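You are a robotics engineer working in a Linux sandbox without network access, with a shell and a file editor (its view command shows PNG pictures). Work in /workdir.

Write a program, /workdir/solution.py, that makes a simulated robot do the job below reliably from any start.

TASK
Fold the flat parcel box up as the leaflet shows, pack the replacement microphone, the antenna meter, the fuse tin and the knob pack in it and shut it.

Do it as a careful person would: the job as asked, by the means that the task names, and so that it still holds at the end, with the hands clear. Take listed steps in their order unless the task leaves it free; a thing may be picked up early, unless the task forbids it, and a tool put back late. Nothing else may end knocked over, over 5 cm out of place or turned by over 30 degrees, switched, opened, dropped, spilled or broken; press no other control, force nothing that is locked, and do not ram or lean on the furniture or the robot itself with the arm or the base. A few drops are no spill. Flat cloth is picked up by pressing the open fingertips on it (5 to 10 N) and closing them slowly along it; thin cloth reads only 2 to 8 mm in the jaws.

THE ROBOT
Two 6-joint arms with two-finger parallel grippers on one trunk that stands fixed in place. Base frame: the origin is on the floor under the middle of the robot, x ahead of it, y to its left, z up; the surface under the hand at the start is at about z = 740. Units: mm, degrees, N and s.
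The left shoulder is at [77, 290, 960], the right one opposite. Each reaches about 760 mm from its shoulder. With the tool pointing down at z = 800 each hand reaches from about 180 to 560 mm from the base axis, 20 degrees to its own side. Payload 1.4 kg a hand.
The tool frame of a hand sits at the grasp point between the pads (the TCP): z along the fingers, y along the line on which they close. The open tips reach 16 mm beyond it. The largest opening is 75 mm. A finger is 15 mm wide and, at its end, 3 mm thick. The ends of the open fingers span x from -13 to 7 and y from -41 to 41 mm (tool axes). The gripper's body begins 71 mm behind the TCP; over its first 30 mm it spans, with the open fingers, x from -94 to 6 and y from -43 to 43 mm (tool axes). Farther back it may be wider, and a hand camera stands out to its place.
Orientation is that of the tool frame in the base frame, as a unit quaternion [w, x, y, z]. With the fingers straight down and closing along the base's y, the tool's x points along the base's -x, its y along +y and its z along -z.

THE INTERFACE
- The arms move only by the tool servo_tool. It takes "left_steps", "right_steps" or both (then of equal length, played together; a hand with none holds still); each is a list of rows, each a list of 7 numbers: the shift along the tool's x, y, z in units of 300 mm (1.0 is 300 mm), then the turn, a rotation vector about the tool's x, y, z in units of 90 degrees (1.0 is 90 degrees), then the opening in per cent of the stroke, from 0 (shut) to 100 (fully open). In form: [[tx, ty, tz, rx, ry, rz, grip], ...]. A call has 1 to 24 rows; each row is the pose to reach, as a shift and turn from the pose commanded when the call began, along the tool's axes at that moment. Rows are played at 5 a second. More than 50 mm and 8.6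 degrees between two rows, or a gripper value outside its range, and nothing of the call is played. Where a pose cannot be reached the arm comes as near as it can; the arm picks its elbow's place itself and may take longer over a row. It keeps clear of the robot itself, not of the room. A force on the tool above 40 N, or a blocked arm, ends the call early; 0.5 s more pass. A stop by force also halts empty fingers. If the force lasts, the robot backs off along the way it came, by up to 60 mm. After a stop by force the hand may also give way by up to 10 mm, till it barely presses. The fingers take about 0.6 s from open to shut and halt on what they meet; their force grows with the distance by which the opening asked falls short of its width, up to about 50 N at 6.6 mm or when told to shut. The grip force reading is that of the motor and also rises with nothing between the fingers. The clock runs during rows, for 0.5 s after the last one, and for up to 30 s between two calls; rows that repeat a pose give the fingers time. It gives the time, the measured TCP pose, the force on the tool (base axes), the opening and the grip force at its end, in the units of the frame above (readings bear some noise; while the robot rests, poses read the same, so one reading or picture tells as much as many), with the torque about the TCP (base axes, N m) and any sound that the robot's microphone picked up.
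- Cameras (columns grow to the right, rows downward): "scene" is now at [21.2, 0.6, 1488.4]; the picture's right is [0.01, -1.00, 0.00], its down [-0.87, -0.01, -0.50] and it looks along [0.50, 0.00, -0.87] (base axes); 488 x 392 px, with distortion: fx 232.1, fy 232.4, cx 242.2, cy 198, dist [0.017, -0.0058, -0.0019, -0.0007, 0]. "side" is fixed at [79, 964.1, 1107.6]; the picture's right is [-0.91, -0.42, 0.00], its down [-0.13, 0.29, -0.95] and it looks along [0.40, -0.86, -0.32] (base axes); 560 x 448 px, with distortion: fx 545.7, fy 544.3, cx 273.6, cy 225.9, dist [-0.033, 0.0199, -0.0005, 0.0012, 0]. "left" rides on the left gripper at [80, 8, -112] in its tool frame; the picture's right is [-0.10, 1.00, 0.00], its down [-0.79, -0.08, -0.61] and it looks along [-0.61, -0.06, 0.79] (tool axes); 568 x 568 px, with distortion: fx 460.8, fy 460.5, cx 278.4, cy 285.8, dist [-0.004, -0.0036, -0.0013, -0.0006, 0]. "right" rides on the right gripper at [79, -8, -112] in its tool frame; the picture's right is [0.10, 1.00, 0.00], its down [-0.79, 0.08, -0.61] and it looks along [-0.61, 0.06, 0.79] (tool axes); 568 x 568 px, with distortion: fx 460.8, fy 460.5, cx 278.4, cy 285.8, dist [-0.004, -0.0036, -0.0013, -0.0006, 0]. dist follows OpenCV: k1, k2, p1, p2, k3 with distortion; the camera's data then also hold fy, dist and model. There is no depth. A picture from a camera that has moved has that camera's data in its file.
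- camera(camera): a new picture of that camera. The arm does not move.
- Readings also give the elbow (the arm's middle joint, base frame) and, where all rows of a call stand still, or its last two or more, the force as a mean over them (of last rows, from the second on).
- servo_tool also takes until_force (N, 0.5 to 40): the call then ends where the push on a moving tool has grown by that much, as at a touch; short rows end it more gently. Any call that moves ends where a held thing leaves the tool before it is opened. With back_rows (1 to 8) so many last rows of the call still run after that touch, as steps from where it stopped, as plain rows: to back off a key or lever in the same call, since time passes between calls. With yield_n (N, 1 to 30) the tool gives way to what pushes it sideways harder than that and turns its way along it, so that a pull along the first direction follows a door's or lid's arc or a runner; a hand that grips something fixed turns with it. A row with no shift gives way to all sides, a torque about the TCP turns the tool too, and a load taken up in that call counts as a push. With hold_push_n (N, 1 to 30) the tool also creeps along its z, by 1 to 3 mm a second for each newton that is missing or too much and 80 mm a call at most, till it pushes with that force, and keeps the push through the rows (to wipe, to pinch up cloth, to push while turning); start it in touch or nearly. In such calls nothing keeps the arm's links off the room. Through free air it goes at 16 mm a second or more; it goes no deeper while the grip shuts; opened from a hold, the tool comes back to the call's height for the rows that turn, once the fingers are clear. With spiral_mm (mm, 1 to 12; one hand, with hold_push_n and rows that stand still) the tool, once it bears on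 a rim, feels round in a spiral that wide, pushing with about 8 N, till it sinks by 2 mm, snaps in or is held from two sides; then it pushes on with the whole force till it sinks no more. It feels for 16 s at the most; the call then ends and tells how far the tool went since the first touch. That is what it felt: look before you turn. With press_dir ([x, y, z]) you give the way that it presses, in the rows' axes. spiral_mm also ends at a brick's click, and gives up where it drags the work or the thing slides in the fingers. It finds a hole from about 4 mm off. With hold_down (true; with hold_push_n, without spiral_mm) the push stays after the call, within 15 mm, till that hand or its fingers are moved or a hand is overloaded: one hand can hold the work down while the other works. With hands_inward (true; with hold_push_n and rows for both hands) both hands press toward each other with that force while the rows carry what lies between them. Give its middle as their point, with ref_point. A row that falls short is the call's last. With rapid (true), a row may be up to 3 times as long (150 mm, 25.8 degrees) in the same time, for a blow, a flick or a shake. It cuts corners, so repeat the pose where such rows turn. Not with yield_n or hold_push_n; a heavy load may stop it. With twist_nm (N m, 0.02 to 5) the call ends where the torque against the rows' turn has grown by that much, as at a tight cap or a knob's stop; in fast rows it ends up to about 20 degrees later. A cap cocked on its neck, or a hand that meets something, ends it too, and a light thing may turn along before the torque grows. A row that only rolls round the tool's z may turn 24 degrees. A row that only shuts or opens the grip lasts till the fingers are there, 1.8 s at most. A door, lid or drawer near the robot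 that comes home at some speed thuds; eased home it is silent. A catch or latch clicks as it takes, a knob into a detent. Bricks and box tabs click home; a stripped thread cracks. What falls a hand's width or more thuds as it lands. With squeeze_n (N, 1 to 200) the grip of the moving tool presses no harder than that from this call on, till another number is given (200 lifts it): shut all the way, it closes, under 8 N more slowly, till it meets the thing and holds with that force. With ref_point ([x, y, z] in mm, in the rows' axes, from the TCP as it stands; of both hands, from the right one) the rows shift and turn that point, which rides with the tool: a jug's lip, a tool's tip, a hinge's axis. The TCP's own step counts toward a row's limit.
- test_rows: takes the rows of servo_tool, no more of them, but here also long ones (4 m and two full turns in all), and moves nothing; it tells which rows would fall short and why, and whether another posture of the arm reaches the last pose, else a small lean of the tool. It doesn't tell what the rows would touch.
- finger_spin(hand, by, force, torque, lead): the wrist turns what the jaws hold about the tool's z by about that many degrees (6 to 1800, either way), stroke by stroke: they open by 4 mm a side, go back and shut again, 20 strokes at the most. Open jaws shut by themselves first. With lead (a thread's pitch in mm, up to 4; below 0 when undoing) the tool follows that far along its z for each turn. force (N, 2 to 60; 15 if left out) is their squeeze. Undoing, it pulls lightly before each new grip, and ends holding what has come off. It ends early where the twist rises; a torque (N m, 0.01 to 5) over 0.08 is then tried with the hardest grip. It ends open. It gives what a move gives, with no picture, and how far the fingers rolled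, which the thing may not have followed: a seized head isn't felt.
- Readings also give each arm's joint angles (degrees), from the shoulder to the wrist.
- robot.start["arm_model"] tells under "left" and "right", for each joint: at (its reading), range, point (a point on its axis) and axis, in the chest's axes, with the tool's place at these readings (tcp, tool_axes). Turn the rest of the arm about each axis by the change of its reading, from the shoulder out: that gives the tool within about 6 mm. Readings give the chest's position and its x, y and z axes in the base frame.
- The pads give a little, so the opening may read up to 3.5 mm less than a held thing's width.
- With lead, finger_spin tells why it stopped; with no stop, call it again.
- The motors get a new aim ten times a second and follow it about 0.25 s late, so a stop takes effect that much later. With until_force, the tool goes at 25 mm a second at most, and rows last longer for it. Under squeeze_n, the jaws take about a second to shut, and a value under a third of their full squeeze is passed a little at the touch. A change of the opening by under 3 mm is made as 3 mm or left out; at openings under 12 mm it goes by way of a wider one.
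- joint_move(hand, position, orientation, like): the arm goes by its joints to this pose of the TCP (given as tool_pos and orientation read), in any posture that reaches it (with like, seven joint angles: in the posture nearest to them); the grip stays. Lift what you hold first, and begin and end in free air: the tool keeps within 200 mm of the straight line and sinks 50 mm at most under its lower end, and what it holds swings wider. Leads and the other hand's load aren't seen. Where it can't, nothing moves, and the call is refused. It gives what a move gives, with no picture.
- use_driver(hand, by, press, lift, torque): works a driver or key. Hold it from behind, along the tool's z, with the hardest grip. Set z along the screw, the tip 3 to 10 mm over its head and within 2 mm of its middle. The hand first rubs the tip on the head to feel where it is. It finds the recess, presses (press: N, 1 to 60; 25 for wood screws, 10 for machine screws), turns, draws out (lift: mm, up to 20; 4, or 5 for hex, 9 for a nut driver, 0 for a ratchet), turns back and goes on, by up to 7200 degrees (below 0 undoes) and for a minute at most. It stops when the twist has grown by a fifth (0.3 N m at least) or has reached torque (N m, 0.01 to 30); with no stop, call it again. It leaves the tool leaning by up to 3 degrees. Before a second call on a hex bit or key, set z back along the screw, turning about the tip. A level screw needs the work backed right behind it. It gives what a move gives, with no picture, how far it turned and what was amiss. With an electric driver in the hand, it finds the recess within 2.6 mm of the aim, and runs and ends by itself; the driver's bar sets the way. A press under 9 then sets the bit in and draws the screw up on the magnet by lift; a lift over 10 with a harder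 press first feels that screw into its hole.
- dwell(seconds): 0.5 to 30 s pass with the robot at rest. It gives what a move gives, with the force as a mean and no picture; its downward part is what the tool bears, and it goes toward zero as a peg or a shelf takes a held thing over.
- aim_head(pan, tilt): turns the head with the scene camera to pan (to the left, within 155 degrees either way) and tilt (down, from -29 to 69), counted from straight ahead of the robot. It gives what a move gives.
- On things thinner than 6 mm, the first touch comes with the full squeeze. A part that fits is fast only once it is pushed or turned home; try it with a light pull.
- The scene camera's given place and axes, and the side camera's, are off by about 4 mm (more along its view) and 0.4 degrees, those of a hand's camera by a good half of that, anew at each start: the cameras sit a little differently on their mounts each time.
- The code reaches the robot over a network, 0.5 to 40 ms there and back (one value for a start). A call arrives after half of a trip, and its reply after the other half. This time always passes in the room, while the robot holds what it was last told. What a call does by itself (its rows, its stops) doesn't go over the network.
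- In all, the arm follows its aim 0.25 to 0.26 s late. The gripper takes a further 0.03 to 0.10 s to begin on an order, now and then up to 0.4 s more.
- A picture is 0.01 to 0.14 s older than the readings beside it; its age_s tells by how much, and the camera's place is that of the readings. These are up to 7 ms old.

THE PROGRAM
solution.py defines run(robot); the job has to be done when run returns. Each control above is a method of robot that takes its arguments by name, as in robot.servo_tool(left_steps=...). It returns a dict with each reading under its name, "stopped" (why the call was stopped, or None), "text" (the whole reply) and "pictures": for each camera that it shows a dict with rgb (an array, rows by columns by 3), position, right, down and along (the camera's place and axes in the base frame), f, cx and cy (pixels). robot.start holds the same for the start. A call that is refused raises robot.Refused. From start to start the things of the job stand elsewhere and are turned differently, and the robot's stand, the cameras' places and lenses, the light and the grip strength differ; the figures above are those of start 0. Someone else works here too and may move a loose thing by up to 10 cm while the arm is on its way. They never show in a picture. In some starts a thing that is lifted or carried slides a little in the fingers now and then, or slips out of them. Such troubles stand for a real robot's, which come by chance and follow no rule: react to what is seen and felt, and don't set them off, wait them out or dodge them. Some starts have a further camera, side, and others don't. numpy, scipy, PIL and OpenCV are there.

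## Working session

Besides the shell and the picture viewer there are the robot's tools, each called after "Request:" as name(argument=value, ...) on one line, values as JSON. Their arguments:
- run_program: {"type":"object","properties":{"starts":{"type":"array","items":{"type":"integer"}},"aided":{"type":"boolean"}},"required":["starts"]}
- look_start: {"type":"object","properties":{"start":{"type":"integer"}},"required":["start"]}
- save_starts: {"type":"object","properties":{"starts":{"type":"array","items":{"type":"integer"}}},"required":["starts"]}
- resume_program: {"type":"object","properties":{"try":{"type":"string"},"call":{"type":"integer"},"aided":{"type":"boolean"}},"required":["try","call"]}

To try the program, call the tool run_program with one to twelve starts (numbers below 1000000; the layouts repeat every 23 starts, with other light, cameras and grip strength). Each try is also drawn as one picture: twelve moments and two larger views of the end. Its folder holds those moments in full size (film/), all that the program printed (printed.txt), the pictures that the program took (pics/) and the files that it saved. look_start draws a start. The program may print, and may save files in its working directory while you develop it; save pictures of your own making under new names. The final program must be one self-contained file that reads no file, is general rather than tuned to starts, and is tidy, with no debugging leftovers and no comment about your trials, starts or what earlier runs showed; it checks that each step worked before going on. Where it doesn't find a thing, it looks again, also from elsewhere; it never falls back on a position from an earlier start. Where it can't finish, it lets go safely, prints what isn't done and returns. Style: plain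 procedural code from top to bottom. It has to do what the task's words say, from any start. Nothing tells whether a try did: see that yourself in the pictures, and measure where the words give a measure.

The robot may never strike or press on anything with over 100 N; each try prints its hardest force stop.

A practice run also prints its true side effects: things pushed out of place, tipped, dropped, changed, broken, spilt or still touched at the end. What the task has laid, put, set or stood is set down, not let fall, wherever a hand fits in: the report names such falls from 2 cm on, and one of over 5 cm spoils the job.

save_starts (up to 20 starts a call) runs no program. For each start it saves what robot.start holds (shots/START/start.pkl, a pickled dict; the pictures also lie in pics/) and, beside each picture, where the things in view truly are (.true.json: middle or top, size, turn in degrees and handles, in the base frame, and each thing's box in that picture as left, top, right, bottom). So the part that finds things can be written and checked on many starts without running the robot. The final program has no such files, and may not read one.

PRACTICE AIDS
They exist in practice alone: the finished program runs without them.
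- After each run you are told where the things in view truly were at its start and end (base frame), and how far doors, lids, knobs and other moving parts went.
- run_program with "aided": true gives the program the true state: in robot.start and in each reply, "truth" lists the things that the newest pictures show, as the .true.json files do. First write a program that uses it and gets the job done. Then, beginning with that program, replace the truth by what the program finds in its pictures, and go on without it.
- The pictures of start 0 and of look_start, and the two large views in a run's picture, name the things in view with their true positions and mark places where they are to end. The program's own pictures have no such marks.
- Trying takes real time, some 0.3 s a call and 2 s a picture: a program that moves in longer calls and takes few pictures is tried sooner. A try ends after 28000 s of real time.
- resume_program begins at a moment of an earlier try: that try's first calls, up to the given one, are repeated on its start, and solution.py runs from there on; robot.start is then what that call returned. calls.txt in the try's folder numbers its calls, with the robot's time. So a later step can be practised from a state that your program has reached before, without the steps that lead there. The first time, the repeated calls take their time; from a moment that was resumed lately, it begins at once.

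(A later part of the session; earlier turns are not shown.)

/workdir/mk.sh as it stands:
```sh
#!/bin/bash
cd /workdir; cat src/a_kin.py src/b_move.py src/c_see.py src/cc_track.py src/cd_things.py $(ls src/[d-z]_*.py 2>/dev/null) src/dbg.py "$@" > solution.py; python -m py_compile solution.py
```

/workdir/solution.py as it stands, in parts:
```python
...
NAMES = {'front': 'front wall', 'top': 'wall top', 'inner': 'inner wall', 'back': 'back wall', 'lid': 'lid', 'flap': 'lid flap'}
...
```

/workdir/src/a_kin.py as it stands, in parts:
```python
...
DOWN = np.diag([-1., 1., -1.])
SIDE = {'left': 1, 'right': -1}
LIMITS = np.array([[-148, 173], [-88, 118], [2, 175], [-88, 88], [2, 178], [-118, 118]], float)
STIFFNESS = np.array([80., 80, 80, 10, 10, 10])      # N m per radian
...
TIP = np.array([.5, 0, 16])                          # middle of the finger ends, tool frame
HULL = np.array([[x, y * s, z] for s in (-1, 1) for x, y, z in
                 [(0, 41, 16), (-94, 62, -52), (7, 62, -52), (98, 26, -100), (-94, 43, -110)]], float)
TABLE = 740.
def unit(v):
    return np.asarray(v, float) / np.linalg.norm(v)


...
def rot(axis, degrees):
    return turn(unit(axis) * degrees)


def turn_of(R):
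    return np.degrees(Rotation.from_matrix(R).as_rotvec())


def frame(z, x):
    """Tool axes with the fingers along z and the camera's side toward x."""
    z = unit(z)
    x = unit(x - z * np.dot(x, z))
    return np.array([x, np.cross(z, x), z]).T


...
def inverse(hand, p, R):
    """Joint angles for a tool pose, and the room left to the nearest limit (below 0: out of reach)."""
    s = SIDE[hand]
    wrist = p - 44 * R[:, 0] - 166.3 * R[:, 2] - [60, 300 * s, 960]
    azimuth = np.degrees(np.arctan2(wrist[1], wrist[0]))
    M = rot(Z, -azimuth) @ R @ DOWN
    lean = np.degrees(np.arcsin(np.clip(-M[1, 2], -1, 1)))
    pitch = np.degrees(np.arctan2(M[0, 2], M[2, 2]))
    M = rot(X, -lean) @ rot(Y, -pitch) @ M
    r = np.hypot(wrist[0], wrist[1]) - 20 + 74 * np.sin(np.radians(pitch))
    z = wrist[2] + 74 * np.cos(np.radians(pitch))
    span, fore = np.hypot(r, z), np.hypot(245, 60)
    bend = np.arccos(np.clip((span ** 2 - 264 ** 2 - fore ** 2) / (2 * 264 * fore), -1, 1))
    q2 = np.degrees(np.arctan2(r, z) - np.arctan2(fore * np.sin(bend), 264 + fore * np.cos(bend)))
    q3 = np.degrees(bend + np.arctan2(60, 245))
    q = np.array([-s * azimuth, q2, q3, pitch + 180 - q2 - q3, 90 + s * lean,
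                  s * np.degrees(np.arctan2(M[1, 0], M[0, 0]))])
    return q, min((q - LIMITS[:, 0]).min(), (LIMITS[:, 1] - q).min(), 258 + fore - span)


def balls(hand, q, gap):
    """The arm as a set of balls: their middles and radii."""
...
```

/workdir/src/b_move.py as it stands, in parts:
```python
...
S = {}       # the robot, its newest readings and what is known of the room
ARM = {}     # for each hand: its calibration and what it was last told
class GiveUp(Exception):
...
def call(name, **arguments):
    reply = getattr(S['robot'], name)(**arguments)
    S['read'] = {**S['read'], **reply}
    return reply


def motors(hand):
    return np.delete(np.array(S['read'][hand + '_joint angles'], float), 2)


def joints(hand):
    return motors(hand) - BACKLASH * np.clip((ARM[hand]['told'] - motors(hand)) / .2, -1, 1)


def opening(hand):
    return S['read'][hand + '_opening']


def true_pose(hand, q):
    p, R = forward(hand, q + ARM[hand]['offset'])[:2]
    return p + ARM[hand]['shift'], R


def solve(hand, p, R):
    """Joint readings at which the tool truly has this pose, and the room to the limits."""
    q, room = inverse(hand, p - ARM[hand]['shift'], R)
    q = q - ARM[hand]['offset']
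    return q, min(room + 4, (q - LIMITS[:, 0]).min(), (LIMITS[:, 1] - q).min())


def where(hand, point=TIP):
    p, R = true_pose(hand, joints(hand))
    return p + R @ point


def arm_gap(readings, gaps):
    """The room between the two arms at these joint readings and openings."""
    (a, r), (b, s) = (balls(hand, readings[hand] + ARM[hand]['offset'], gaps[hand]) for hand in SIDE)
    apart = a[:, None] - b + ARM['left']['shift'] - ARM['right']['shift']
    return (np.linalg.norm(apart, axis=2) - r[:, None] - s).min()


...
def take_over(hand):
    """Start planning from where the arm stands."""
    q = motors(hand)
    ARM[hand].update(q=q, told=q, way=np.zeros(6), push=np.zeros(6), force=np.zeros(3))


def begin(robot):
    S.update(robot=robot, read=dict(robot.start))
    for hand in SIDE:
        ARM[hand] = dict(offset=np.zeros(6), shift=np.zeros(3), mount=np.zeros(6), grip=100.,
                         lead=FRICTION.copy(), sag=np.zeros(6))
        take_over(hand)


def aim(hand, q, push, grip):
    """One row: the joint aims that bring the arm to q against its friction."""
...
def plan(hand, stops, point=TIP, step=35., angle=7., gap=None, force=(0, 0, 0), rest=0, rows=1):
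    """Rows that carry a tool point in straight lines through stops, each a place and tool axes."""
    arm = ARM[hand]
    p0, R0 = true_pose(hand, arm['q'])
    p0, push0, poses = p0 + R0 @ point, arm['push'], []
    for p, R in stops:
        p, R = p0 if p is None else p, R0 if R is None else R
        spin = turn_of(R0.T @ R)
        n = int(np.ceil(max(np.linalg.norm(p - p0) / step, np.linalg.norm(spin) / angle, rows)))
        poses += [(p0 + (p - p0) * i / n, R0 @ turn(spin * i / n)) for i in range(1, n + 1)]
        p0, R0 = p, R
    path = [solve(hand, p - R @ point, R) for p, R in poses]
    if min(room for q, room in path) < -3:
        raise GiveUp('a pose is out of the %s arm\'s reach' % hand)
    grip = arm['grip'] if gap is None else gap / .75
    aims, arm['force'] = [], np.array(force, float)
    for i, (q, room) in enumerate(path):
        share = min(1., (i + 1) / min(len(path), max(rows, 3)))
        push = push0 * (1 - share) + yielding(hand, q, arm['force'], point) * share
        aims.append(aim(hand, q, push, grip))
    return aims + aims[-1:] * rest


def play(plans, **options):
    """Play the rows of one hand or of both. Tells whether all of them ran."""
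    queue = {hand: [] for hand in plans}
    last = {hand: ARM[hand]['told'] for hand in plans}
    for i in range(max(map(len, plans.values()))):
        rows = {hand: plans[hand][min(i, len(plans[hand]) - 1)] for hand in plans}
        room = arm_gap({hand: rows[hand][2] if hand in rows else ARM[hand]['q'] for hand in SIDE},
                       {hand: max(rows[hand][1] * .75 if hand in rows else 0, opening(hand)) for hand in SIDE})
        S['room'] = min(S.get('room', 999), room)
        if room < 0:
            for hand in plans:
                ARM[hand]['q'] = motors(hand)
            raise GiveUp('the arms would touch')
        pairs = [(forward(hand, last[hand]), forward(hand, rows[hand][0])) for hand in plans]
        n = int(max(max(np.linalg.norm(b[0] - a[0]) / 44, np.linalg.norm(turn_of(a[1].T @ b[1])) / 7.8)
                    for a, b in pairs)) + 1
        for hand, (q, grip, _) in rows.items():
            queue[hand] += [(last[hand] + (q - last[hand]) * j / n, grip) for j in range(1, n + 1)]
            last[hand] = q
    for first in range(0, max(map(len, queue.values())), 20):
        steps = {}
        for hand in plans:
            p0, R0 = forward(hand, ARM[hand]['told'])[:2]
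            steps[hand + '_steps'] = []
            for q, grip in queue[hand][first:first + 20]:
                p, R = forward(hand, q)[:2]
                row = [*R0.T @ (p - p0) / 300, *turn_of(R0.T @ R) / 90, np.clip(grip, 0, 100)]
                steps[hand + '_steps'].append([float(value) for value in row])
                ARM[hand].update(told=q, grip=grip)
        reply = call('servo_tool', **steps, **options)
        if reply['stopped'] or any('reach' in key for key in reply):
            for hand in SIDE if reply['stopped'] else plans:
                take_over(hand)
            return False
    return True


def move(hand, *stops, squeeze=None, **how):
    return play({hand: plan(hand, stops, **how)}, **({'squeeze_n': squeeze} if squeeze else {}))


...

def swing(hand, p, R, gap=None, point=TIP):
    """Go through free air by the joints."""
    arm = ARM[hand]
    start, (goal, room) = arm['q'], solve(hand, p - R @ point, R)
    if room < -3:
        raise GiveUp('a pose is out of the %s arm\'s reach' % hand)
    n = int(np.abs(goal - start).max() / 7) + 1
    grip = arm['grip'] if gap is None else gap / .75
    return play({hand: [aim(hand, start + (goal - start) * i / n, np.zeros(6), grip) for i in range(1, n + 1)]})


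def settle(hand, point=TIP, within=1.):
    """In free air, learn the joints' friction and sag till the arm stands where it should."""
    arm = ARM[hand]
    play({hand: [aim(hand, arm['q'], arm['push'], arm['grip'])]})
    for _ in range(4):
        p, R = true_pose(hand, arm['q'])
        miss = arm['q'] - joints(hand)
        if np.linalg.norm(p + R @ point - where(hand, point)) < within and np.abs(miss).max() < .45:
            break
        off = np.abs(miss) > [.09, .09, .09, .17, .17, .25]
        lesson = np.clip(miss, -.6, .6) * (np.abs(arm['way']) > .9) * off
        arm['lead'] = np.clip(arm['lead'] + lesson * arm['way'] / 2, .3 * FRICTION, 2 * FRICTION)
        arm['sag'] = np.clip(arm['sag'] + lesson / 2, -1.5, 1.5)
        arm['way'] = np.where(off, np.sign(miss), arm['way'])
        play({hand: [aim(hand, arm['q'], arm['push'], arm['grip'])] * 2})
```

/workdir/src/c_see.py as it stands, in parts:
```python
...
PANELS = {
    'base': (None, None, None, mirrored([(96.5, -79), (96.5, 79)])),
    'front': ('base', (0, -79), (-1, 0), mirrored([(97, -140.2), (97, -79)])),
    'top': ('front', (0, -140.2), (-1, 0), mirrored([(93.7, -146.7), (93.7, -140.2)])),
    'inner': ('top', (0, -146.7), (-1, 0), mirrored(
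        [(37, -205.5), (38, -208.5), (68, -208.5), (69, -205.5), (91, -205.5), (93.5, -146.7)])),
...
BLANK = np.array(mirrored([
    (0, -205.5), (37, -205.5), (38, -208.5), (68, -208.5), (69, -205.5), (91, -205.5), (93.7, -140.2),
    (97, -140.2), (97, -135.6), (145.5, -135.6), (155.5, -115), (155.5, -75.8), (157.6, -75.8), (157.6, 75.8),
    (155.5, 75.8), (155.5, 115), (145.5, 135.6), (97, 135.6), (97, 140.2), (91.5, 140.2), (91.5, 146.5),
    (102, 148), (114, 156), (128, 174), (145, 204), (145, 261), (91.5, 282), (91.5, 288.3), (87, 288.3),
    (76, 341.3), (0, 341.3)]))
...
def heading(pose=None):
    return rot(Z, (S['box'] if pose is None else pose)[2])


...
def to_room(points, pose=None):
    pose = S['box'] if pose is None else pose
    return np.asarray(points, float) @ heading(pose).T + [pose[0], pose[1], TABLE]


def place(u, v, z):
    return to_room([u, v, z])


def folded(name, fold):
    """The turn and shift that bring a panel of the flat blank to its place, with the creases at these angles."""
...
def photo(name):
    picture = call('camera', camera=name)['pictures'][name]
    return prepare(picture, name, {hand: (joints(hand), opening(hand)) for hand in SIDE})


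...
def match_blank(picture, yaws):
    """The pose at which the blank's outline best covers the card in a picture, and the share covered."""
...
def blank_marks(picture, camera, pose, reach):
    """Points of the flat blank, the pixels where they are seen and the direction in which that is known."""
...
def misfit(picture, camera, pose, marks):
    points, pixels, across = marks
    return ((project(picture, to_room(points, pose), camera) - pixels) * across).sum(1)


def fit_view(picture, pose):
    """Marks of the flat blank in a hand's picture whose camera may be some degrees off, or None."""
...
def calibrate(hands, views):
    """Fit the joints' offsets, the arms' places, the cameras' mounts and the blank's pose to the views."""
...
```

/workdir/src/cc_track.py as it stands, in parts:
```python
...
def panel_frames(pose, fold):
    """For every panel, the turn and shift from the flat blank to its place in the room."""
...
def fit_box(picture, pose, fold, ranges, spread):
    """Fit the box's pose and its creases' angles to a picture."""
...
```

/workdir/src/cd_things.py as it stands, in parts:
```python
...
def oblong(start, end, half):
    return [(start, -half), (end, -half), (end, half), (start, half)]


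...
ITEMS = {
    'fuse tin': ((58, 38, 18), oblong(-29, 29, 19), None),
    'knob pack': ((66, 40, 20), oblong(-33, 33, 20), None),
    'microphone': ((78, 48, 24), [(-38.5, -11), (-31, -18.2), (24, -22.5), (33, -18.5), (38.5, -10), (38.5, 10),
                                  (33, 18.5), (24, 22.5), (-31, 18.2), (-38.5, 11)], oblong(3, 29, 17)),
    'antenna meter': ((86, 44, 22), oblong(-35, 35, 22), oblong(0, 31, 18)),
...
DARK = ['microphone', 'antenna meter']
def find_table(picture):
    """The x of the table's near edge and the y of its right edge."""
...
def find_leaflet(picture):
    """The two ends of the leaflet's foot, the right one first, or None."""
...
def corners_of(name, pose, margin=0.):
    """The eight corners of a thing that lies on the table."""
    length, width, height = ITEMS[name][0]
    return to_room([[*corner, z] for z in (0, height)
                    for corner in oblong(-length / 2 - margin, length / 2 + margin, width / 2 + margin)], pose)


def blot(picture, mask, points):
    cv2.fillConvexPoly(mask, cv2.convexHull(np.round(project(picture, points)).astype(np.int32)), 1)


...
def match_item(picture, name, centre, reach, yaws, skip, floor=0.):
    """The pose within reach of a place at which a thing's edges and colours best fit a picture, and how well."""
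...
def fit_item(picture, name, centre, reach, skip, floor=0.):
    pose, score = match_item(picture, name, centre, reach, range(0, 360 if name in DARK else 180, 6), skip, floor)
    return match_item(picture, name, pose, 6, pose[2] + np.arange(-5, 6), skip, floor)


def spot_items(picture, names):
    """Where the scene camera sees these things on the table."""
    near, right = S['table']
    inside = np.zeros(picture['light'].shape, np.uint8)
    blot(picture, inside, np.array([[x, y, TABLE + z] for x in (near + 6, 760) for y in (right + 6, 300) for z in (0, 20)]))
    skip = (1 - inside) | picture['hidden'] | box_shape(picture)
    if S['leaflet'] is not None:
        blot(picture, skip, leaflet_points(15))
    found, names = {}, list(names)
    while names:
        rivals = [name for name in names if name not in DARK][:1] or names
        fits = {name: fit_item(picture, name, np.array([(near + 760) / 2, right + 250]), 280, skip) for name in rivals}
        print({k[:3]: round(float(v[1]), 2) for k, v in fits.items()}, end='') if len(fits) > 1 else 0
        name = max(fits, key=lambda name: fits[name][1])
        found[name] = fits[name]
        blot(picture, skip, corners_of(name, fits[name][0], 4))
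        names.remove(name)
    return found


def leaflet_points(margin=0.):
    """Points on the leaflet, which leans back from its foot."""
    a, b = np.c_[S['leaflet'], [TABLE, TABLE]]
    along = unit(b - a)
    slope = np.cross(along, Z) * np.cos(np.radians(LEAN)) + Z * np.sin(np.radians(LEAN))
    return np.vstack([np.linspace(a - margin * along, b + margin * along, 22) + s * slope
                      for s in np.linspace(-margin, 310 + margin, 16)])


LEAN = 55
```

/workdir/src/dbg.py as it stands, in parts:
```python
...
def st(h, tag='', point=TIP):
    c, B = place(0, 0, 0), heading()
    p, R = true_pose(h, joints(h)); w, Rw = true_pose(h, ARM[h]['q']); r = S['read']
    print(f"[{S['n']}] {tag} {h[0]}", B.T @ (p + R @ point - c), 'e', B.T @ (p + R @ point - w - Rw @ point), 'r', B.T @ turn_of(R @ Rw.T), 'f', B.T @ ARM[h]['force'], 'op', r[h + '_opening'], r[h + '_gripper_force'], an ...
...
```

```bash
cd /workdir; mkdir -p old; cp -r src old/src_0630; python - <<'E'
s=open('src/b_move.py').read()
s=s.replace('''    S['read'] = {**S['read'], **reply}
    return reply''','''    S['read'] = {**S['read'], **reply}
    S['clicks'] += str(reply.get('heard')).count('click')
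    return reply''')
s=s.replace("S.update(robot=robot, read=dict(robot.start))","S.update(robot=robot, read=dict(robot.start), clicks=0, items={}, fold={name: 0. for name in PANELS if name != 'base'})")
s=s.replace('''    return q, min(room + 4, (q - LIMITS[:, 0]).min(), (LIMITS[:, 1] - q).min())
''','''    return q, min(room + 3, (q - LIMITS[:, 0]).min(), (LIMITS[:, 1] - q).min())


def nearest(hand, p, R, point):
    """Joint readings that bring a tool point to p, with the tool turned as nearly to R as the joints allow."""
    q, room = solve(hand, p - R @ point, R)
    if room > 2:
        return q

    def errors(q):
        at, axes = true_pose(hand, q)
        return np.r_[at + axes @ point - p, turn_of(axes @ R.T) / 4]

    offset = ARM[hand]['offset']
    low, high = LIMITS[:, 0] + np.maximum(2, -1 - offset), LIMITS[:, 1] - np.maximum(2, offset - 1)
    fit = least_squares(errors, np.clip(q, low + .1, high - .1), bounds=(low, high))
    S['eased'] = max(S.get('eased', 0), 4 * np.abs(fit.fun).max())
    if np.abs(fit.fun).max() > 4:
        raise GiveUp('a pose is out of the %s arm\\'s reach' % hand)
    return fit.x
''')
s=s.replace('''    path = [solve(hand, p - R @ point, R) for p, R in poses]
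    if min(room for q, room in path) < -3:
        raise GiveUp('a pose is out of the %s arm\\'s reach' % hand)
''','''    path = [nearest(hand, p, R, point) for p, R in poses]
''').replace("for i, (q, room) in enumerate(path):","for i, q in enumerate(path):")
s=s.replace('''            for hand in SIDE if reply['stopped'] else plans:
                take_over(hand)
            return False''','''            for hand in plans:
                take_over(hand)
            for hand in set(SIDE) - set(plans) if reply['stopped'] else []:
                arm = ARM[hand]
                arm['told'] = motors(hand)
                if arm['force'].any():
                    move(hand, (None, None), force=arm['force'], rows=3)
            return False''')
a=s.index("def swing("); b=s.index("def settle(")
s=s[:a]+'''def sweep_joints(hand, goal, gap=None):
    """Rows that go to these joint readings by the joints."""
    arm = ARM[hand]
    grip, arm['force'] = arm['grip'] if gap is None else gap / .75, np.zeros(3)
    path = np.linspace(arm['q'], goal, int(np.abs(goal - arm['q']).max() / 7) + 2)
    return [aim(hand, q, np.zeros(6), grip) for q in path[1:]]


'''+s[b:]
open('src/b_move.py','w').write(s)
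s=open('src/a_kin.py').read()
s=s.replace("[2, 175]","[24, 175]").replace("(LIMITS[:, 1] - q).min(), 258 + fore - span)","(LIMITS[:, 1] - q).min(), (260 + fore - span) / 2 - 3)")
open('src/a_kin.py','w').write(s)
s=open('src/cd_things.py').read()
s=s.replace("""        print({k[:3]: round(float(v[1]), 2) for k, v in fits.items()}, end='') if len(fits) > 1 else 0
""","")
s=s.replace("\n\nLEAN = 55\n","").replace("np.cos(np.radians(LEAN)) + Z * np.sin(np.radians(LEAN))","np.cos(np.radians(55)) + Z * np.sin(np.radians(55))")
s=s.replace("    if S['leaflet'] is not None:\n        blot(picture, skip, leaflet_points(15))","    blot(picture, skip, leaflet_points(15))")
s=s.replace("""    found, names = {}, list(names)
""","""    found, names = {}, list(names)
    for name in set(S['items']) - set(names):
        blot(picture, skip, corners_of(name, S['items'][name], 4))
""")
s=s.replace("""        found[name] = fits[name]
        blot(picture, skip, corners_of(name, fits[name][0], 4))
""","""        print('   spot', name, fits[name][0], round(fits[name][1], 2))
        if fits[name][1] > (.42 if name in DARK else .62):
            found[name] = fits[name][0]
            blot(picture, skip, corners_of(name, found[name], 4))
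""")
open('src/cd_things.py','w').write(s)
E
cat > src/d_survey.py <<'E'


# ---------------------------------------------------------------- keeping clear

def spread_over(outline, step):
    """Points on and within an outline."""
    corners = np.array(outline, np.float32)
    rim = [np.linspace(a, b, int(np.linalg.norm(b - a) / step) + 1, endpoint=False)
           for a, b in zip(corners, np.roll(corners, -1, 0))]
    us, vs = (np.arange(low, high, step, dtype=float) for low, high in zip(corners.min(0), corners.max(0)))
    inside = [(u, v) for u in us for v in vs if cv2.pointPolygonTest(corners, (u, v), True) > step / 2]
    points = np.vstack(rim + [np.reshape(inside, (-1, 2))])
    return np.c_[points, np.zeros(len(points))]


SHEETS = [spread_over(panel[3], 10) for panel in PANELS.values()]
TOPS = {name: spread_over(oblong(-length / 2, length / 2, width / 2), 6) + height * Z
        for name, ((length, width, height), outline, patch) in ITEMS.items()}


def in_box(pose):
    """A thing's pose in the box's frame."""
    return np.r_[(heading().T @ np.r_[pose[:2] - S['box'][:2], 0])[:2], pose[2] - S['box'][2]]


def floor_under(pose):
    return 3. * (np.abs(in_box(pose)[:2]) < [96, 79]).all()


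def obstacles(without=None):
    """Points on the box, the leaflet and the things to pack."""
    parts = [points @ R.T + shift for R, shift, points in zip(*panel_frames(S['box'], S['fold']), SHEETS)]
    parts += [to_room(TOPS[name] + floor_under(pose) * Z, pose) for name, pose in S['items'].items() if name != without]
    points = np.vstack(parts + [leaflet_points()])
    return points[points[:, 2] > TABLE + 8]


def hand_room(p, R, gap, points):
    """The room between a hand, with its fingertips at p, and some points, the table and the robot's stand."""
    x, y, z = ((points - p) @ R + TIP).T
    y = np.abs(y)
    thick, back = np.interp(-z, (-16, 20, 54), (3, 10, 24)), np.interp(-z, (-16, 20, 54), (-6, -36, -62))
    parts = [(z - 16, -72 - z, x - 6.5, .75 * (back - x), gap / 2 - y, y - gap / 2 - thick),
             (z + 75, -190 - z, x - 11, -98 - x, y - 47), (z + 94, -140 - z, x - 104, -x, y - 34)]
    hull = (HULL[HULL[:, 2] < 0] - TIP) @ R.T + p
    return min(min(np.max(part, axis=0).min() for part in parts), hull[:, 2].min() - TABLE - 4,
               np.maximum(hull[:, 0] - 170, hull[:, 2] - 900).min())


def clearance(hand, q, gap, things, other):
    """The room between an arm and the table, the things on it, the robot's stand and the other arm's balls."""
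    middles, radii = balls(hand, q + ARM[hand]['offset'], gap)
    middles = middles + ARM[hand]['shift']
    stand = np.maximum(middles[14:, 0] - 160, middles[14:, 2] - 890) - radii[14:]
    arms = np.linalg.norm(middles[:, None] - other[0], axis=2) - radii[:, None] - other[1]
    return min((things.query(middles)[0] - radii).min(), (middles[:, 2] - radii).min() - TABLE - 15,
               stand.min() + 10, arms.min() + 5)


def travel(hand, p, R, gap=None, point=TIP):
    """Swing to a pose in free air, by the shortest of some ways that keeps clear of everything."""
    start, goal = ARM[hand]['q'], nearest(hand, p, R, point)
    things, wide, known = cKDTree(obstacles()), max(opening(hand), gap or 0), {}
    idle, = set(SIDE) - {hand}
    middles, radii = balls(idle, ARM[idle]['q'] + ARM[idle]['offset'], opening(idle))

    def lifted(q):
        at, axes = true_pose(hand, q)
        ways = [(0, 35), (35, 0), (0, 80), (70, 30), (0, 140), (60, 110), (0, 210)]
        found = [solve(hand, at - back * axes[:, 2] + up * Z, axes)[0] for back, up in ways]
        return [q] + [np.clip(q, LIMITS[:, 0] + 3, LIMITS[:, 1] - 3) for q in found]

    def leg(a, b):
        key = (a.tobytes(), b.tobytes())
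        if key not in known:
            count = int(np.abs((b - a) * [2, 2, 2, 1, 1, .5]).max() / 6) + 2
            known[key] = min(clearance(hand, q, wide, things, (middles + ARM[idle]['shift'], radii))
                             for q in np.linspace(a, b, count))
        return known[key]

    wanted = min(28., leg(start, start) - 1, leg(goal, goal) - 1)
    ways = [[start, a, b, goal] for a in lifted(start) for b in lifted(goal)]
    ways.sort(key=lambda stops: np.abs(np.diff(stops, axis=0)[:, :5]).sum())
    best = (-np.inf, None)
    for stops in ways:
        room = min(leg(stops[0], stops[1]), leg(stops[2], stops[3]), wanted)
        if room > best[0]:
            far = np.abs(stops[1] - stops[2]).max() > 12
            room = min(room, leg(stops[1], stops[2]) - far * (28 - wanted))
            best = max(best, (room, stops), key=lambda pair: pair[0])
        if best[0] >= wanted:
            break
    if best[0] < min(wanted - 3, 10): print('   travel', hand, 'wanted %d got %d' % (wanted, best[0]))
    rows = []
    for a, b in zip(best[1][:-1], best[1][1:]):
        if a is not b:
            rows += sweep_joints(hand, b, None if a is start and b is not goal else gap)
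            rows += rows[-1:] if b is not goal else []
    return play({hand: rows})


def leaning(hand, p, spin=0., pitch=0., roll=0.):
    """Tool axes at p: pointing down, pitched away from the shoulder, rolled and spun about the fingers."""
    azimuth = np.degrees(np.arctan2(p[1] - 300 * SIDE[hand], p[0] - 60))
    return rot(Z, azimuth) @ rot(Y, -pitch) @ rot(X, roll) @ rot(Z, spin) @ DOWN


def rest_pose(hand):
    p = np.array([250., 470 * SIDE[hand], 920])
    return p, leaning(hand, p)


def park(hand):
    if np.linalg.norm(where(hand) - rest_pose(hand)[0]) > 30:
        travel(hand, *rest_pose(hand), 75)


def viewpoint(hand, target, spin, pitch, roll, distance=250):
    """A reachable tool pose, clear of everything, from which the hand's camera sees the target."""
    points = obstacles()
    for more in (0, 10, 20, 30, 40, -10):
        R = leaning(hand, target, spin, pitch + more, roll)
        for back in range(distance, distance + 130, 20):
            p = target - R @ (unit([-.42, 0, .91]) * back + [80, 0, -112] - TIP)
            low = p[2] - 38 * abs(R[2, 1])
            if low > TABLE + 60 and hand_room(p, R, 75, points) > 25 and solve(hand, p - R @ TIP, R)[1] > 6:
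                return p, R
    return None


# ---------------------------------------------------------------- looking round

def find_blank():
    """Find the flat box, the table's edges and the leaflet with the scene camera."""
    for pan in (15, 35, -5):
        call('aim_head', pan=pan, tilt=62)
        picture = photo('scene')
        pose, share = match_blank(picture, range(-90, 91, 3))
        if share > .5:
            for reach in (4, 3, 2):
                marks = blank_marks(picture, picture['camera'], pose, reach)
                pose = least_squares(lambda x: misfit(picture, picture['camera'], x, marks), pose,
                                     loss='cauchy', f_scale=.4).x
            S['box'] = S['first seen'] = pose
            S.update(table=find_table(picture), leaflet=find_leaflet(picture), pan=pan)
            if S['leaflet'] is not None:
                return
    raise GiveUp('the flat box and its leaflet were not found')


def find_items(names):
    """Find these things with the scene camera, turning the head if need be."""
    for hand in SIDE:
        park(hand)
    for name in names:
        S['items'].pop(name, None)
    for pan in (S['pan'], S['pan'] - 25, S['pan'] - 45):
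        call('aim_head', pan=pan, tilt=62)
        S['items'].update(spot_items(photo('scene'), [name for name in names if name not in S['items']]))
        if set(names) <= set(S['items']):
            break
    call('aim_head', pan=S['pan'], tilt=62)
    return set(names) <= set(S['items'])


VIEWS = {       # place looked at (u, v), then spin, pitch and roll of the hand
    'left': [(-40, 130, 0, 0, 0), (30, 140, -80, 0, 0), (-60, -70, -80, -20, 0), (40, -110, 0, 20, -25),
             (-40, -110, 80, 0, 0), (40, 110, 80, 35, 0), (40, 120, 0, 15, 25), (0, -120, 0, 0, 0),
             (0, 200, 40, 10, 0), (-20, -100, -40, 10, 0)],
    'right': [(0, -140, 0, 0, 0), (-40, -120, 75, 20, 0), (0, -90, 0, 45, 20), (30, -120, -75, 20, 0),
              (0, -120, 0, 25, -25), (-30, -110, 40, 45, -15), (-20, -130, -40, 10, 0), (0, -100, -30, 40, 0),
              (20, -130, 30, 15, 15)],
}


def learn_arms():
    """The readings are some degrees off: find the true joint angles from pictures of the flat blank."""
    views, done = [], []
    for hand in SIDE:
        count = 0
        for u, v, *angles in VIEWS[hand]:
            pose = viewpoint(hand, place(u, v, 0), *angles)
            if pose is None or count == 7:
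                continue
            travel(hand, *pose, 75)
            settle(hand, within=3)
            picture = photo(hand)
            marks = fit_view(picture, S['box'])
            if marks:
                views.append((picture, marks))
                count += 1
                error = calibrate(done + [hand], views)
        park(hand)
        print(hand, count, count and round(error, 2), ARM[hand]['offset'], ARM[hand]['shift'])
        if count < 4 or error > 2:
            return False
        done.append(hand)
    return True


def survey():
    play({hand: sweep_joints(hand, nearest(hand, *rest_pose(hand), TIP), 75) for hand in SIDE})
    for _ in range(3):
        find_blank()
        if learn_arms() and np.linalg.norm(match_blank(photo('scene'), [S['box'][2]])[0] - S['box']) < 15:
            return
        for arm in ARM.values():
            arm.update(offset=np.zeros(6), shift=np.zeros(3), mount=np.zeros(6))
    raise GiveUp('the arms could not be calibrated')


def look(camera, ranges=None, spread=5.):
    """Bring the box's pose and some of its creases' angles up to date. Tells whether the picture showed them."""
    picture, ranges = photo(camera), ranges or {}
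    for name, pose in S['items'].items():
        blot(picture, picture['hidden'], corners_of(name, pose, 3))
    for wide in (spread, 2.5 * spread):
        fit = fit_box(picture, S['box'], S['fold'], ranges, wide)
        seen(camera, fit, ranges)
        if fit and fit['share'] > .55 and fit['count'] >= 25:
            sure = [name for name in ranges if fit['unsure'][name] < 3 and fit['shares'][name] > .4]
            S['box'] = fit['pose']
            S['fold'].update({name: fit['fold'][name] for name in sure})
            return len(sure) == len(ranges)
    return False


def inspect(hand, ranges):
    """Measure some creases' angles: from where the hand is, else from further off, else with the scene camera."""
    if look(hand, ranges):
        return
    index = NAMES.index(next(iter(ranges), 'base'))
    for spin, roll in (0, 0), (70, 0), (-70, 0), (0, 25), (0, -25):
        R, shift = (part[index] for part in panel_frames(S['box'], S['fold']))
        pose = viewpoint(hand, R @ SHEETS[index].mean(0) + shift, spin, 10, roll, 290)
        if pose and arm_gap({**{other: ARM[other]['q'] for other in SIDE}, hand: nearest(hand, *pose, TIP)},
                            dict.fromkeys(SIDE, 75)) > 15:
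            travel(hand, *pose, 75)
            settle(hand, within=4)
            if look(hand, ranges, 10):
                return
    park(hand)
    if not look('scene', ranges, 20):
        raise GiveUp('the box was lost from sight')
E
cat > src/dd_items.py <<'E'


# ---------------------------------------------------------------- handling the things

PAD = np.array([-2., 0, 8])         # the point between the pads that holds a thing's middle
SLOTS = {'antenna meter': (36, 29), 'fuse tin': (-46, 32), 'knob pack': (42, -26), 'microphone': (-42, -24)}
GRIPS = sorted(((side + twist, pitch, roll) for side in (0, 180) for twist in (0, -14, 14, -27, 27)
                for pitch in (0, 8, 16, 22, 28, 34, 40, -10, -20, -28) for roll in (0, -6, 6, -12, 12)),
               key=lambda grip: abs((grip[0] + 90) % 180 - 90) / 2 + abs(grip[1] - 8) / 4 + abs(grip[2]))


def grip_pose(name, pose, spin, pitch, roll):
    """The fingertips' place and the tool's axes for holding a thing that lies at this pose."""
    R = rot(Z, pose[2] + spin) @ rot(X, roll) @ rot(Y, pitch) @ frame(-Z, X)
    height = max(ITEMS[name][0][2] / 2 + 2, 11 + 28 * np.sin(np.radians(abs(roll))))
    return to_room((floor_under(pose) + height) * Z, pose) + R @ (TIP - PAD), R


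def workable(name, pose, grip, gap, points, room):
    """Whether the right hand gets to a thing at this pose with this grip, and away again."""
    p, R = grip_pose(name, pose, *grip)
    return (min(solve('right', at - R @ TIP, R)[1] for at in (p, p - 65 * R[:, 2], p + 45 * Z)) > 4
            and hand_room(p, R, gap, points) > room)


def open_gap(name, grip):
    return 75 if grip[0] % 180 or grip[2] else ITEMS[name][0][1] + 24


def plan_move(name, goals):
    """A grip on a thing as it lies, and the first of the goals at which that grip can set it down."""
    pose, points = S['items'][name], obstacles(name)
    width = ITEMS[name][0][1]
    options = [(grip, gap) for grip in GRIPS for gap in ([width + 9] if floor_under(pose) else [open_gap(name, grip)])
               if workable(name, pose, grip, gap, points, -3 if floor_under(pose) else 3)]
    for group in goals:
        for (spin, pitch, roll), gap in options[:40]:
            for goal in group:
                if not floor_under(goal):
                    fits = workable(name, goal, (spin, pitch, 0), width + 16, points, 6)
                else:
                    fits = spin % 180 == 0 and workable(name, goal, (spin, pitch, 0), width + 5, points, -2)
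                if fits:
                    return (spin, pitch, roll), gap, goal
    return None


def sight(name, reach=35):
    """Find a thing in the right hand's picture, near where it is thought to be."""
    picture, pose = photo('right'), S['items'][name]
    skip = picture['hidden'].copy()
    names = DARK if name in DARK else [name]
    fits = {other: fit_item(picture, other, pose, reach, skip, floor_under(pose)) for other in names}
    best = max(fits, key=lambda other: fits[other][1] + .05 * (other == name))
    found, score = fits[best]
    sighted(name, best, found, score)
    if score < (.5 if name in DARK else .6):
        return False
    if best != name:
        S['items'][name], S['items'][best] = S['items'][best], found
        return False
    S['items'][name] = found
    return True


def holds(hand, width, slack=5.):
    return abs(opening(hand) - width + 1.5) < slack


def shift_item(name, goals):
    """Take a thing and set it down at one of the goals. Tells whether it is still known where it is."""
    hand, width, hover = 'right', ITEMS[name][0][1], None
    for _ in range(4):
        move_plan = plan_move(name, goals)
        if move_plan is None:
            raise GiveUp('there is no way to take the ' + name)
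        grip, gap, goal = move_plan
        p, R = grip_pose(name, S['items'][name], *grip)
        if hover is not None and np.linalg.norm(p - hover[0]) < 14 and np.linalg.norm(turn_of(R @ hover[1].T)) < 14:
            break
        hover = p, R
        travel(hand, p - (65 + 20 * floor_under(S['items'][name])) * R[:, 2], R, gap)
        settle(hand, within=3)
        if not sight(name):
            return False
    move(hand, (p - 35 * R[:, 2], R), gap=gap, step=20)
    settle(hand, within=2)
    move(hand, (p, R), step=8, rest=1)
    st(hand, 'around %s %s' % (name, grip))
    held = np.linalg.norm(where(hand) - p) < 7
    if held:
        move(hand, (None, None), gap=0, squeeze=25, rest=4)
        st(hand, 'took')
        held = width - 10 < opening(hand) < width + 16
    if held:
        held = carry_item(name, grip, goal)
    if not held:
        move(hand, (None, None), gap=min(75, max(opening(hand), width) + 10), rest=1)
        p, R = true_pose(hand, ARM[hand]['q'])
        move(hand, (p + R @ (TIP - 60 * Z), R))
    return held


def carry_item(name, grip, goal):
    """Lift a held thing, bring it to its goal and set it down. Tells whether it stayed in the fingers."""
    hand, (length, width, height) = 'right', ITEMS[name][0]
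    start, gap = S['items'].pop(name), opening(hand)
    p, R = grip_pose(name, start, *grip)
    lift = (85 if floor_under(goal) or floor_under(start) else 42) * Z
    kept = lambda: opening(hand) > width - 10
    S['items'][name] = start
    move(hand, (p + 12 * Z, R), step=6, rest=1)
    if kept():
        move(hand, (p + lift, grip_pose(name, start, *grip[:2], 0)[1]), step=15)
    if kept():
        p, R = grip_pose(name, goal, *grip[:2], 0)
        play({hand: sweep_joints(hand, nearest(hand, p + lift, R, TIP))})
        settle(hand, within=2)
        st(hand, 'over')
    if not kept():
        return False
    picture = photo(hand)
    tip = where(hand)
    expected = np.r_[goal[:2] + (tip - p)[:2], goal[2]]
    found, score = match_item(picture, name, expected, 22, goal[2] + np.arange(-32, 33, 2), picture['hidden'],
                              floor_under(goal) + tip[2] - p[2])
    off = found - expected if score > (.42 if name in DARK else .55) else np.zeros(3)
    print('   in hand', found - expected, round(score, 2))
    twist = rot(Z, -off[2] * (floor_under(goal) > 0))
    p, R = p - twist @ np.r_[off[:2], 0], twist @ R
    move(hand, (p + (32 + 40 * (floor_under(goal) > 0)) * Z, R), step=15)
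    settle(hand, within=1.5)
    move(hand, (p + 12 * Z, R), step=10)
    move(hand, (p - 2 * Z, R), step=3, rest=1)
    st(hand, 'down')
    S['items'][name] = goal
    if not kept():
        return False
    move(hand, (where(hand), R))
    move(hand, (None, None), gap=opening(hand) + (8 if floor_under(goal) else 18), rest=2)
    move(hand, (p + 30 * Z, R), step=8)
    move(hand, (p + 30 * Z - (40 + 15 * floor_under(goal)) * R[:, 2], R), step=20)
    move(hand, (None, None), gap=75)
    settle(hand, within=3)
    return sight(name, 25)


def in_the_way(name, pose):
    """Whether a thing lies where the box or the fingers that fold it will have to go."""
    corners = corners_of(name, pose, 10)[:4]
    rim = np.vstack([np.linspace(a, b, 5) for a, b in zip(corners, np.roll(corners, 1, 0))])
    stations = [S['box'] + (S['work'] - S['box']) * share for share in np.linspace(0, 1, 6)]
    shapes = [to_room(np.c_[BLANK, np.zeros(len(BLANK))], pose)[:, :2] for pose in stations]
    shapes.append(np.array([[x, y] for x in (270, 520) for y in (-50, 300)]))
    hull = cv2.convexHull(np.vstack(shapes).astype(np.float32))
    return any(cv2.pointPolygonTest(hull, tuple(point[:2]), True) > -8 for point in rim)


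def free_spots(name):
    """Poses on the table, out of the way and within easy reach, at which a thing may wait."""
    near, right = S['table']
    others = [to_room(TOPS[other], pose) for other, pose in S['items'].items() if other != name]
    others = cKDTree(np.vstack(others + [leaflet_points()])[:, :2])
    spots = []
    for x in np.arange(max(near + 35, 250), 560, 20):
        for y in np.arange(-85, max(right + 30, -330), -15):
            for yaw in range(0, 180, 30):
                pose = np.array([x, y, yaw], float)
                room = others.query(corners_of(name, pose)[:4, :2])[0].min()
                room = min(room, others.query(to_room(TOPS[name][::5], pose)[:, :2])[0].min())
                on_table = (corners_of(name, pose)[:, :2] > [near - 5, right - 5]).all()
                if room > 22 and on_table and np.hypot(x - 60, y + 300) < 490 and not in_the_way(name, pose):
                    edge = min(x - near, y - right, 60)
                    spots.append((np.hypot(*(pose - S['items'][name])[:2]) / 10 - min(room, 45) - edge / 2, pose))
    spots = [pose for cost, pose in sorted(spots, key=lambda spot: spot[0])][:30]
    return [pose + [0, 0, flip] for pose in spots for flip in (0, 180)]


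def clear_table():
    """Move aside the things that lie where the box is to be folded."""
    for _ in range(4):
        if not find_items(list(ITEMS)):
            raise GiveUp('not all the things to pack were found')
        names = [name for name in ITEMS if in_the_way(name, S['items'][name])]
        if not names:
            return
        for name in sorted(names, key=lambda name: S['items'][name][1]):
            if not shift_item(name, [free_spots(name)]):
                break
    raise GiveUp('the table could not be cleared')


def packed(name):
    """Whether a thing lies in the box, clear of where the lid's wings and flap will go."""
    corners = (corners_of(name, S['items'][name]) - place(0, 0, 0)) @ heading()
    return (np.abs(corners[:, 0]) < 88).all() and (np.abs(corners[:, 1] - 4) < 66).all()


def pack():
    for _ in range(14):
        loose = [name for name in SLOTS if not (name in S['packed'] and packed(name))]
        if not loose:
            return
        name = loose[0]
        slots = [np.r_[place(*SLOTS[name], 0)[:2], S['box'][2] + flip] for flip in (0, 180)]
        goals = [slots] if plan_move(name, [slots]) else [free_spots(name)]
        if shift_item(name, goals):
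            S['packed'] |= {name}
        else:
            S['packed'] -= {name}
            find_loose()
    raise GiveUp('not all the things are packed')


def find_loose():
    if not find_items([name for name in ITEMS if not (name in S['packed'] and packed(name))]):
        raise GiveUp('not all the things to pack were found')
E
```

```text
(no output)
```

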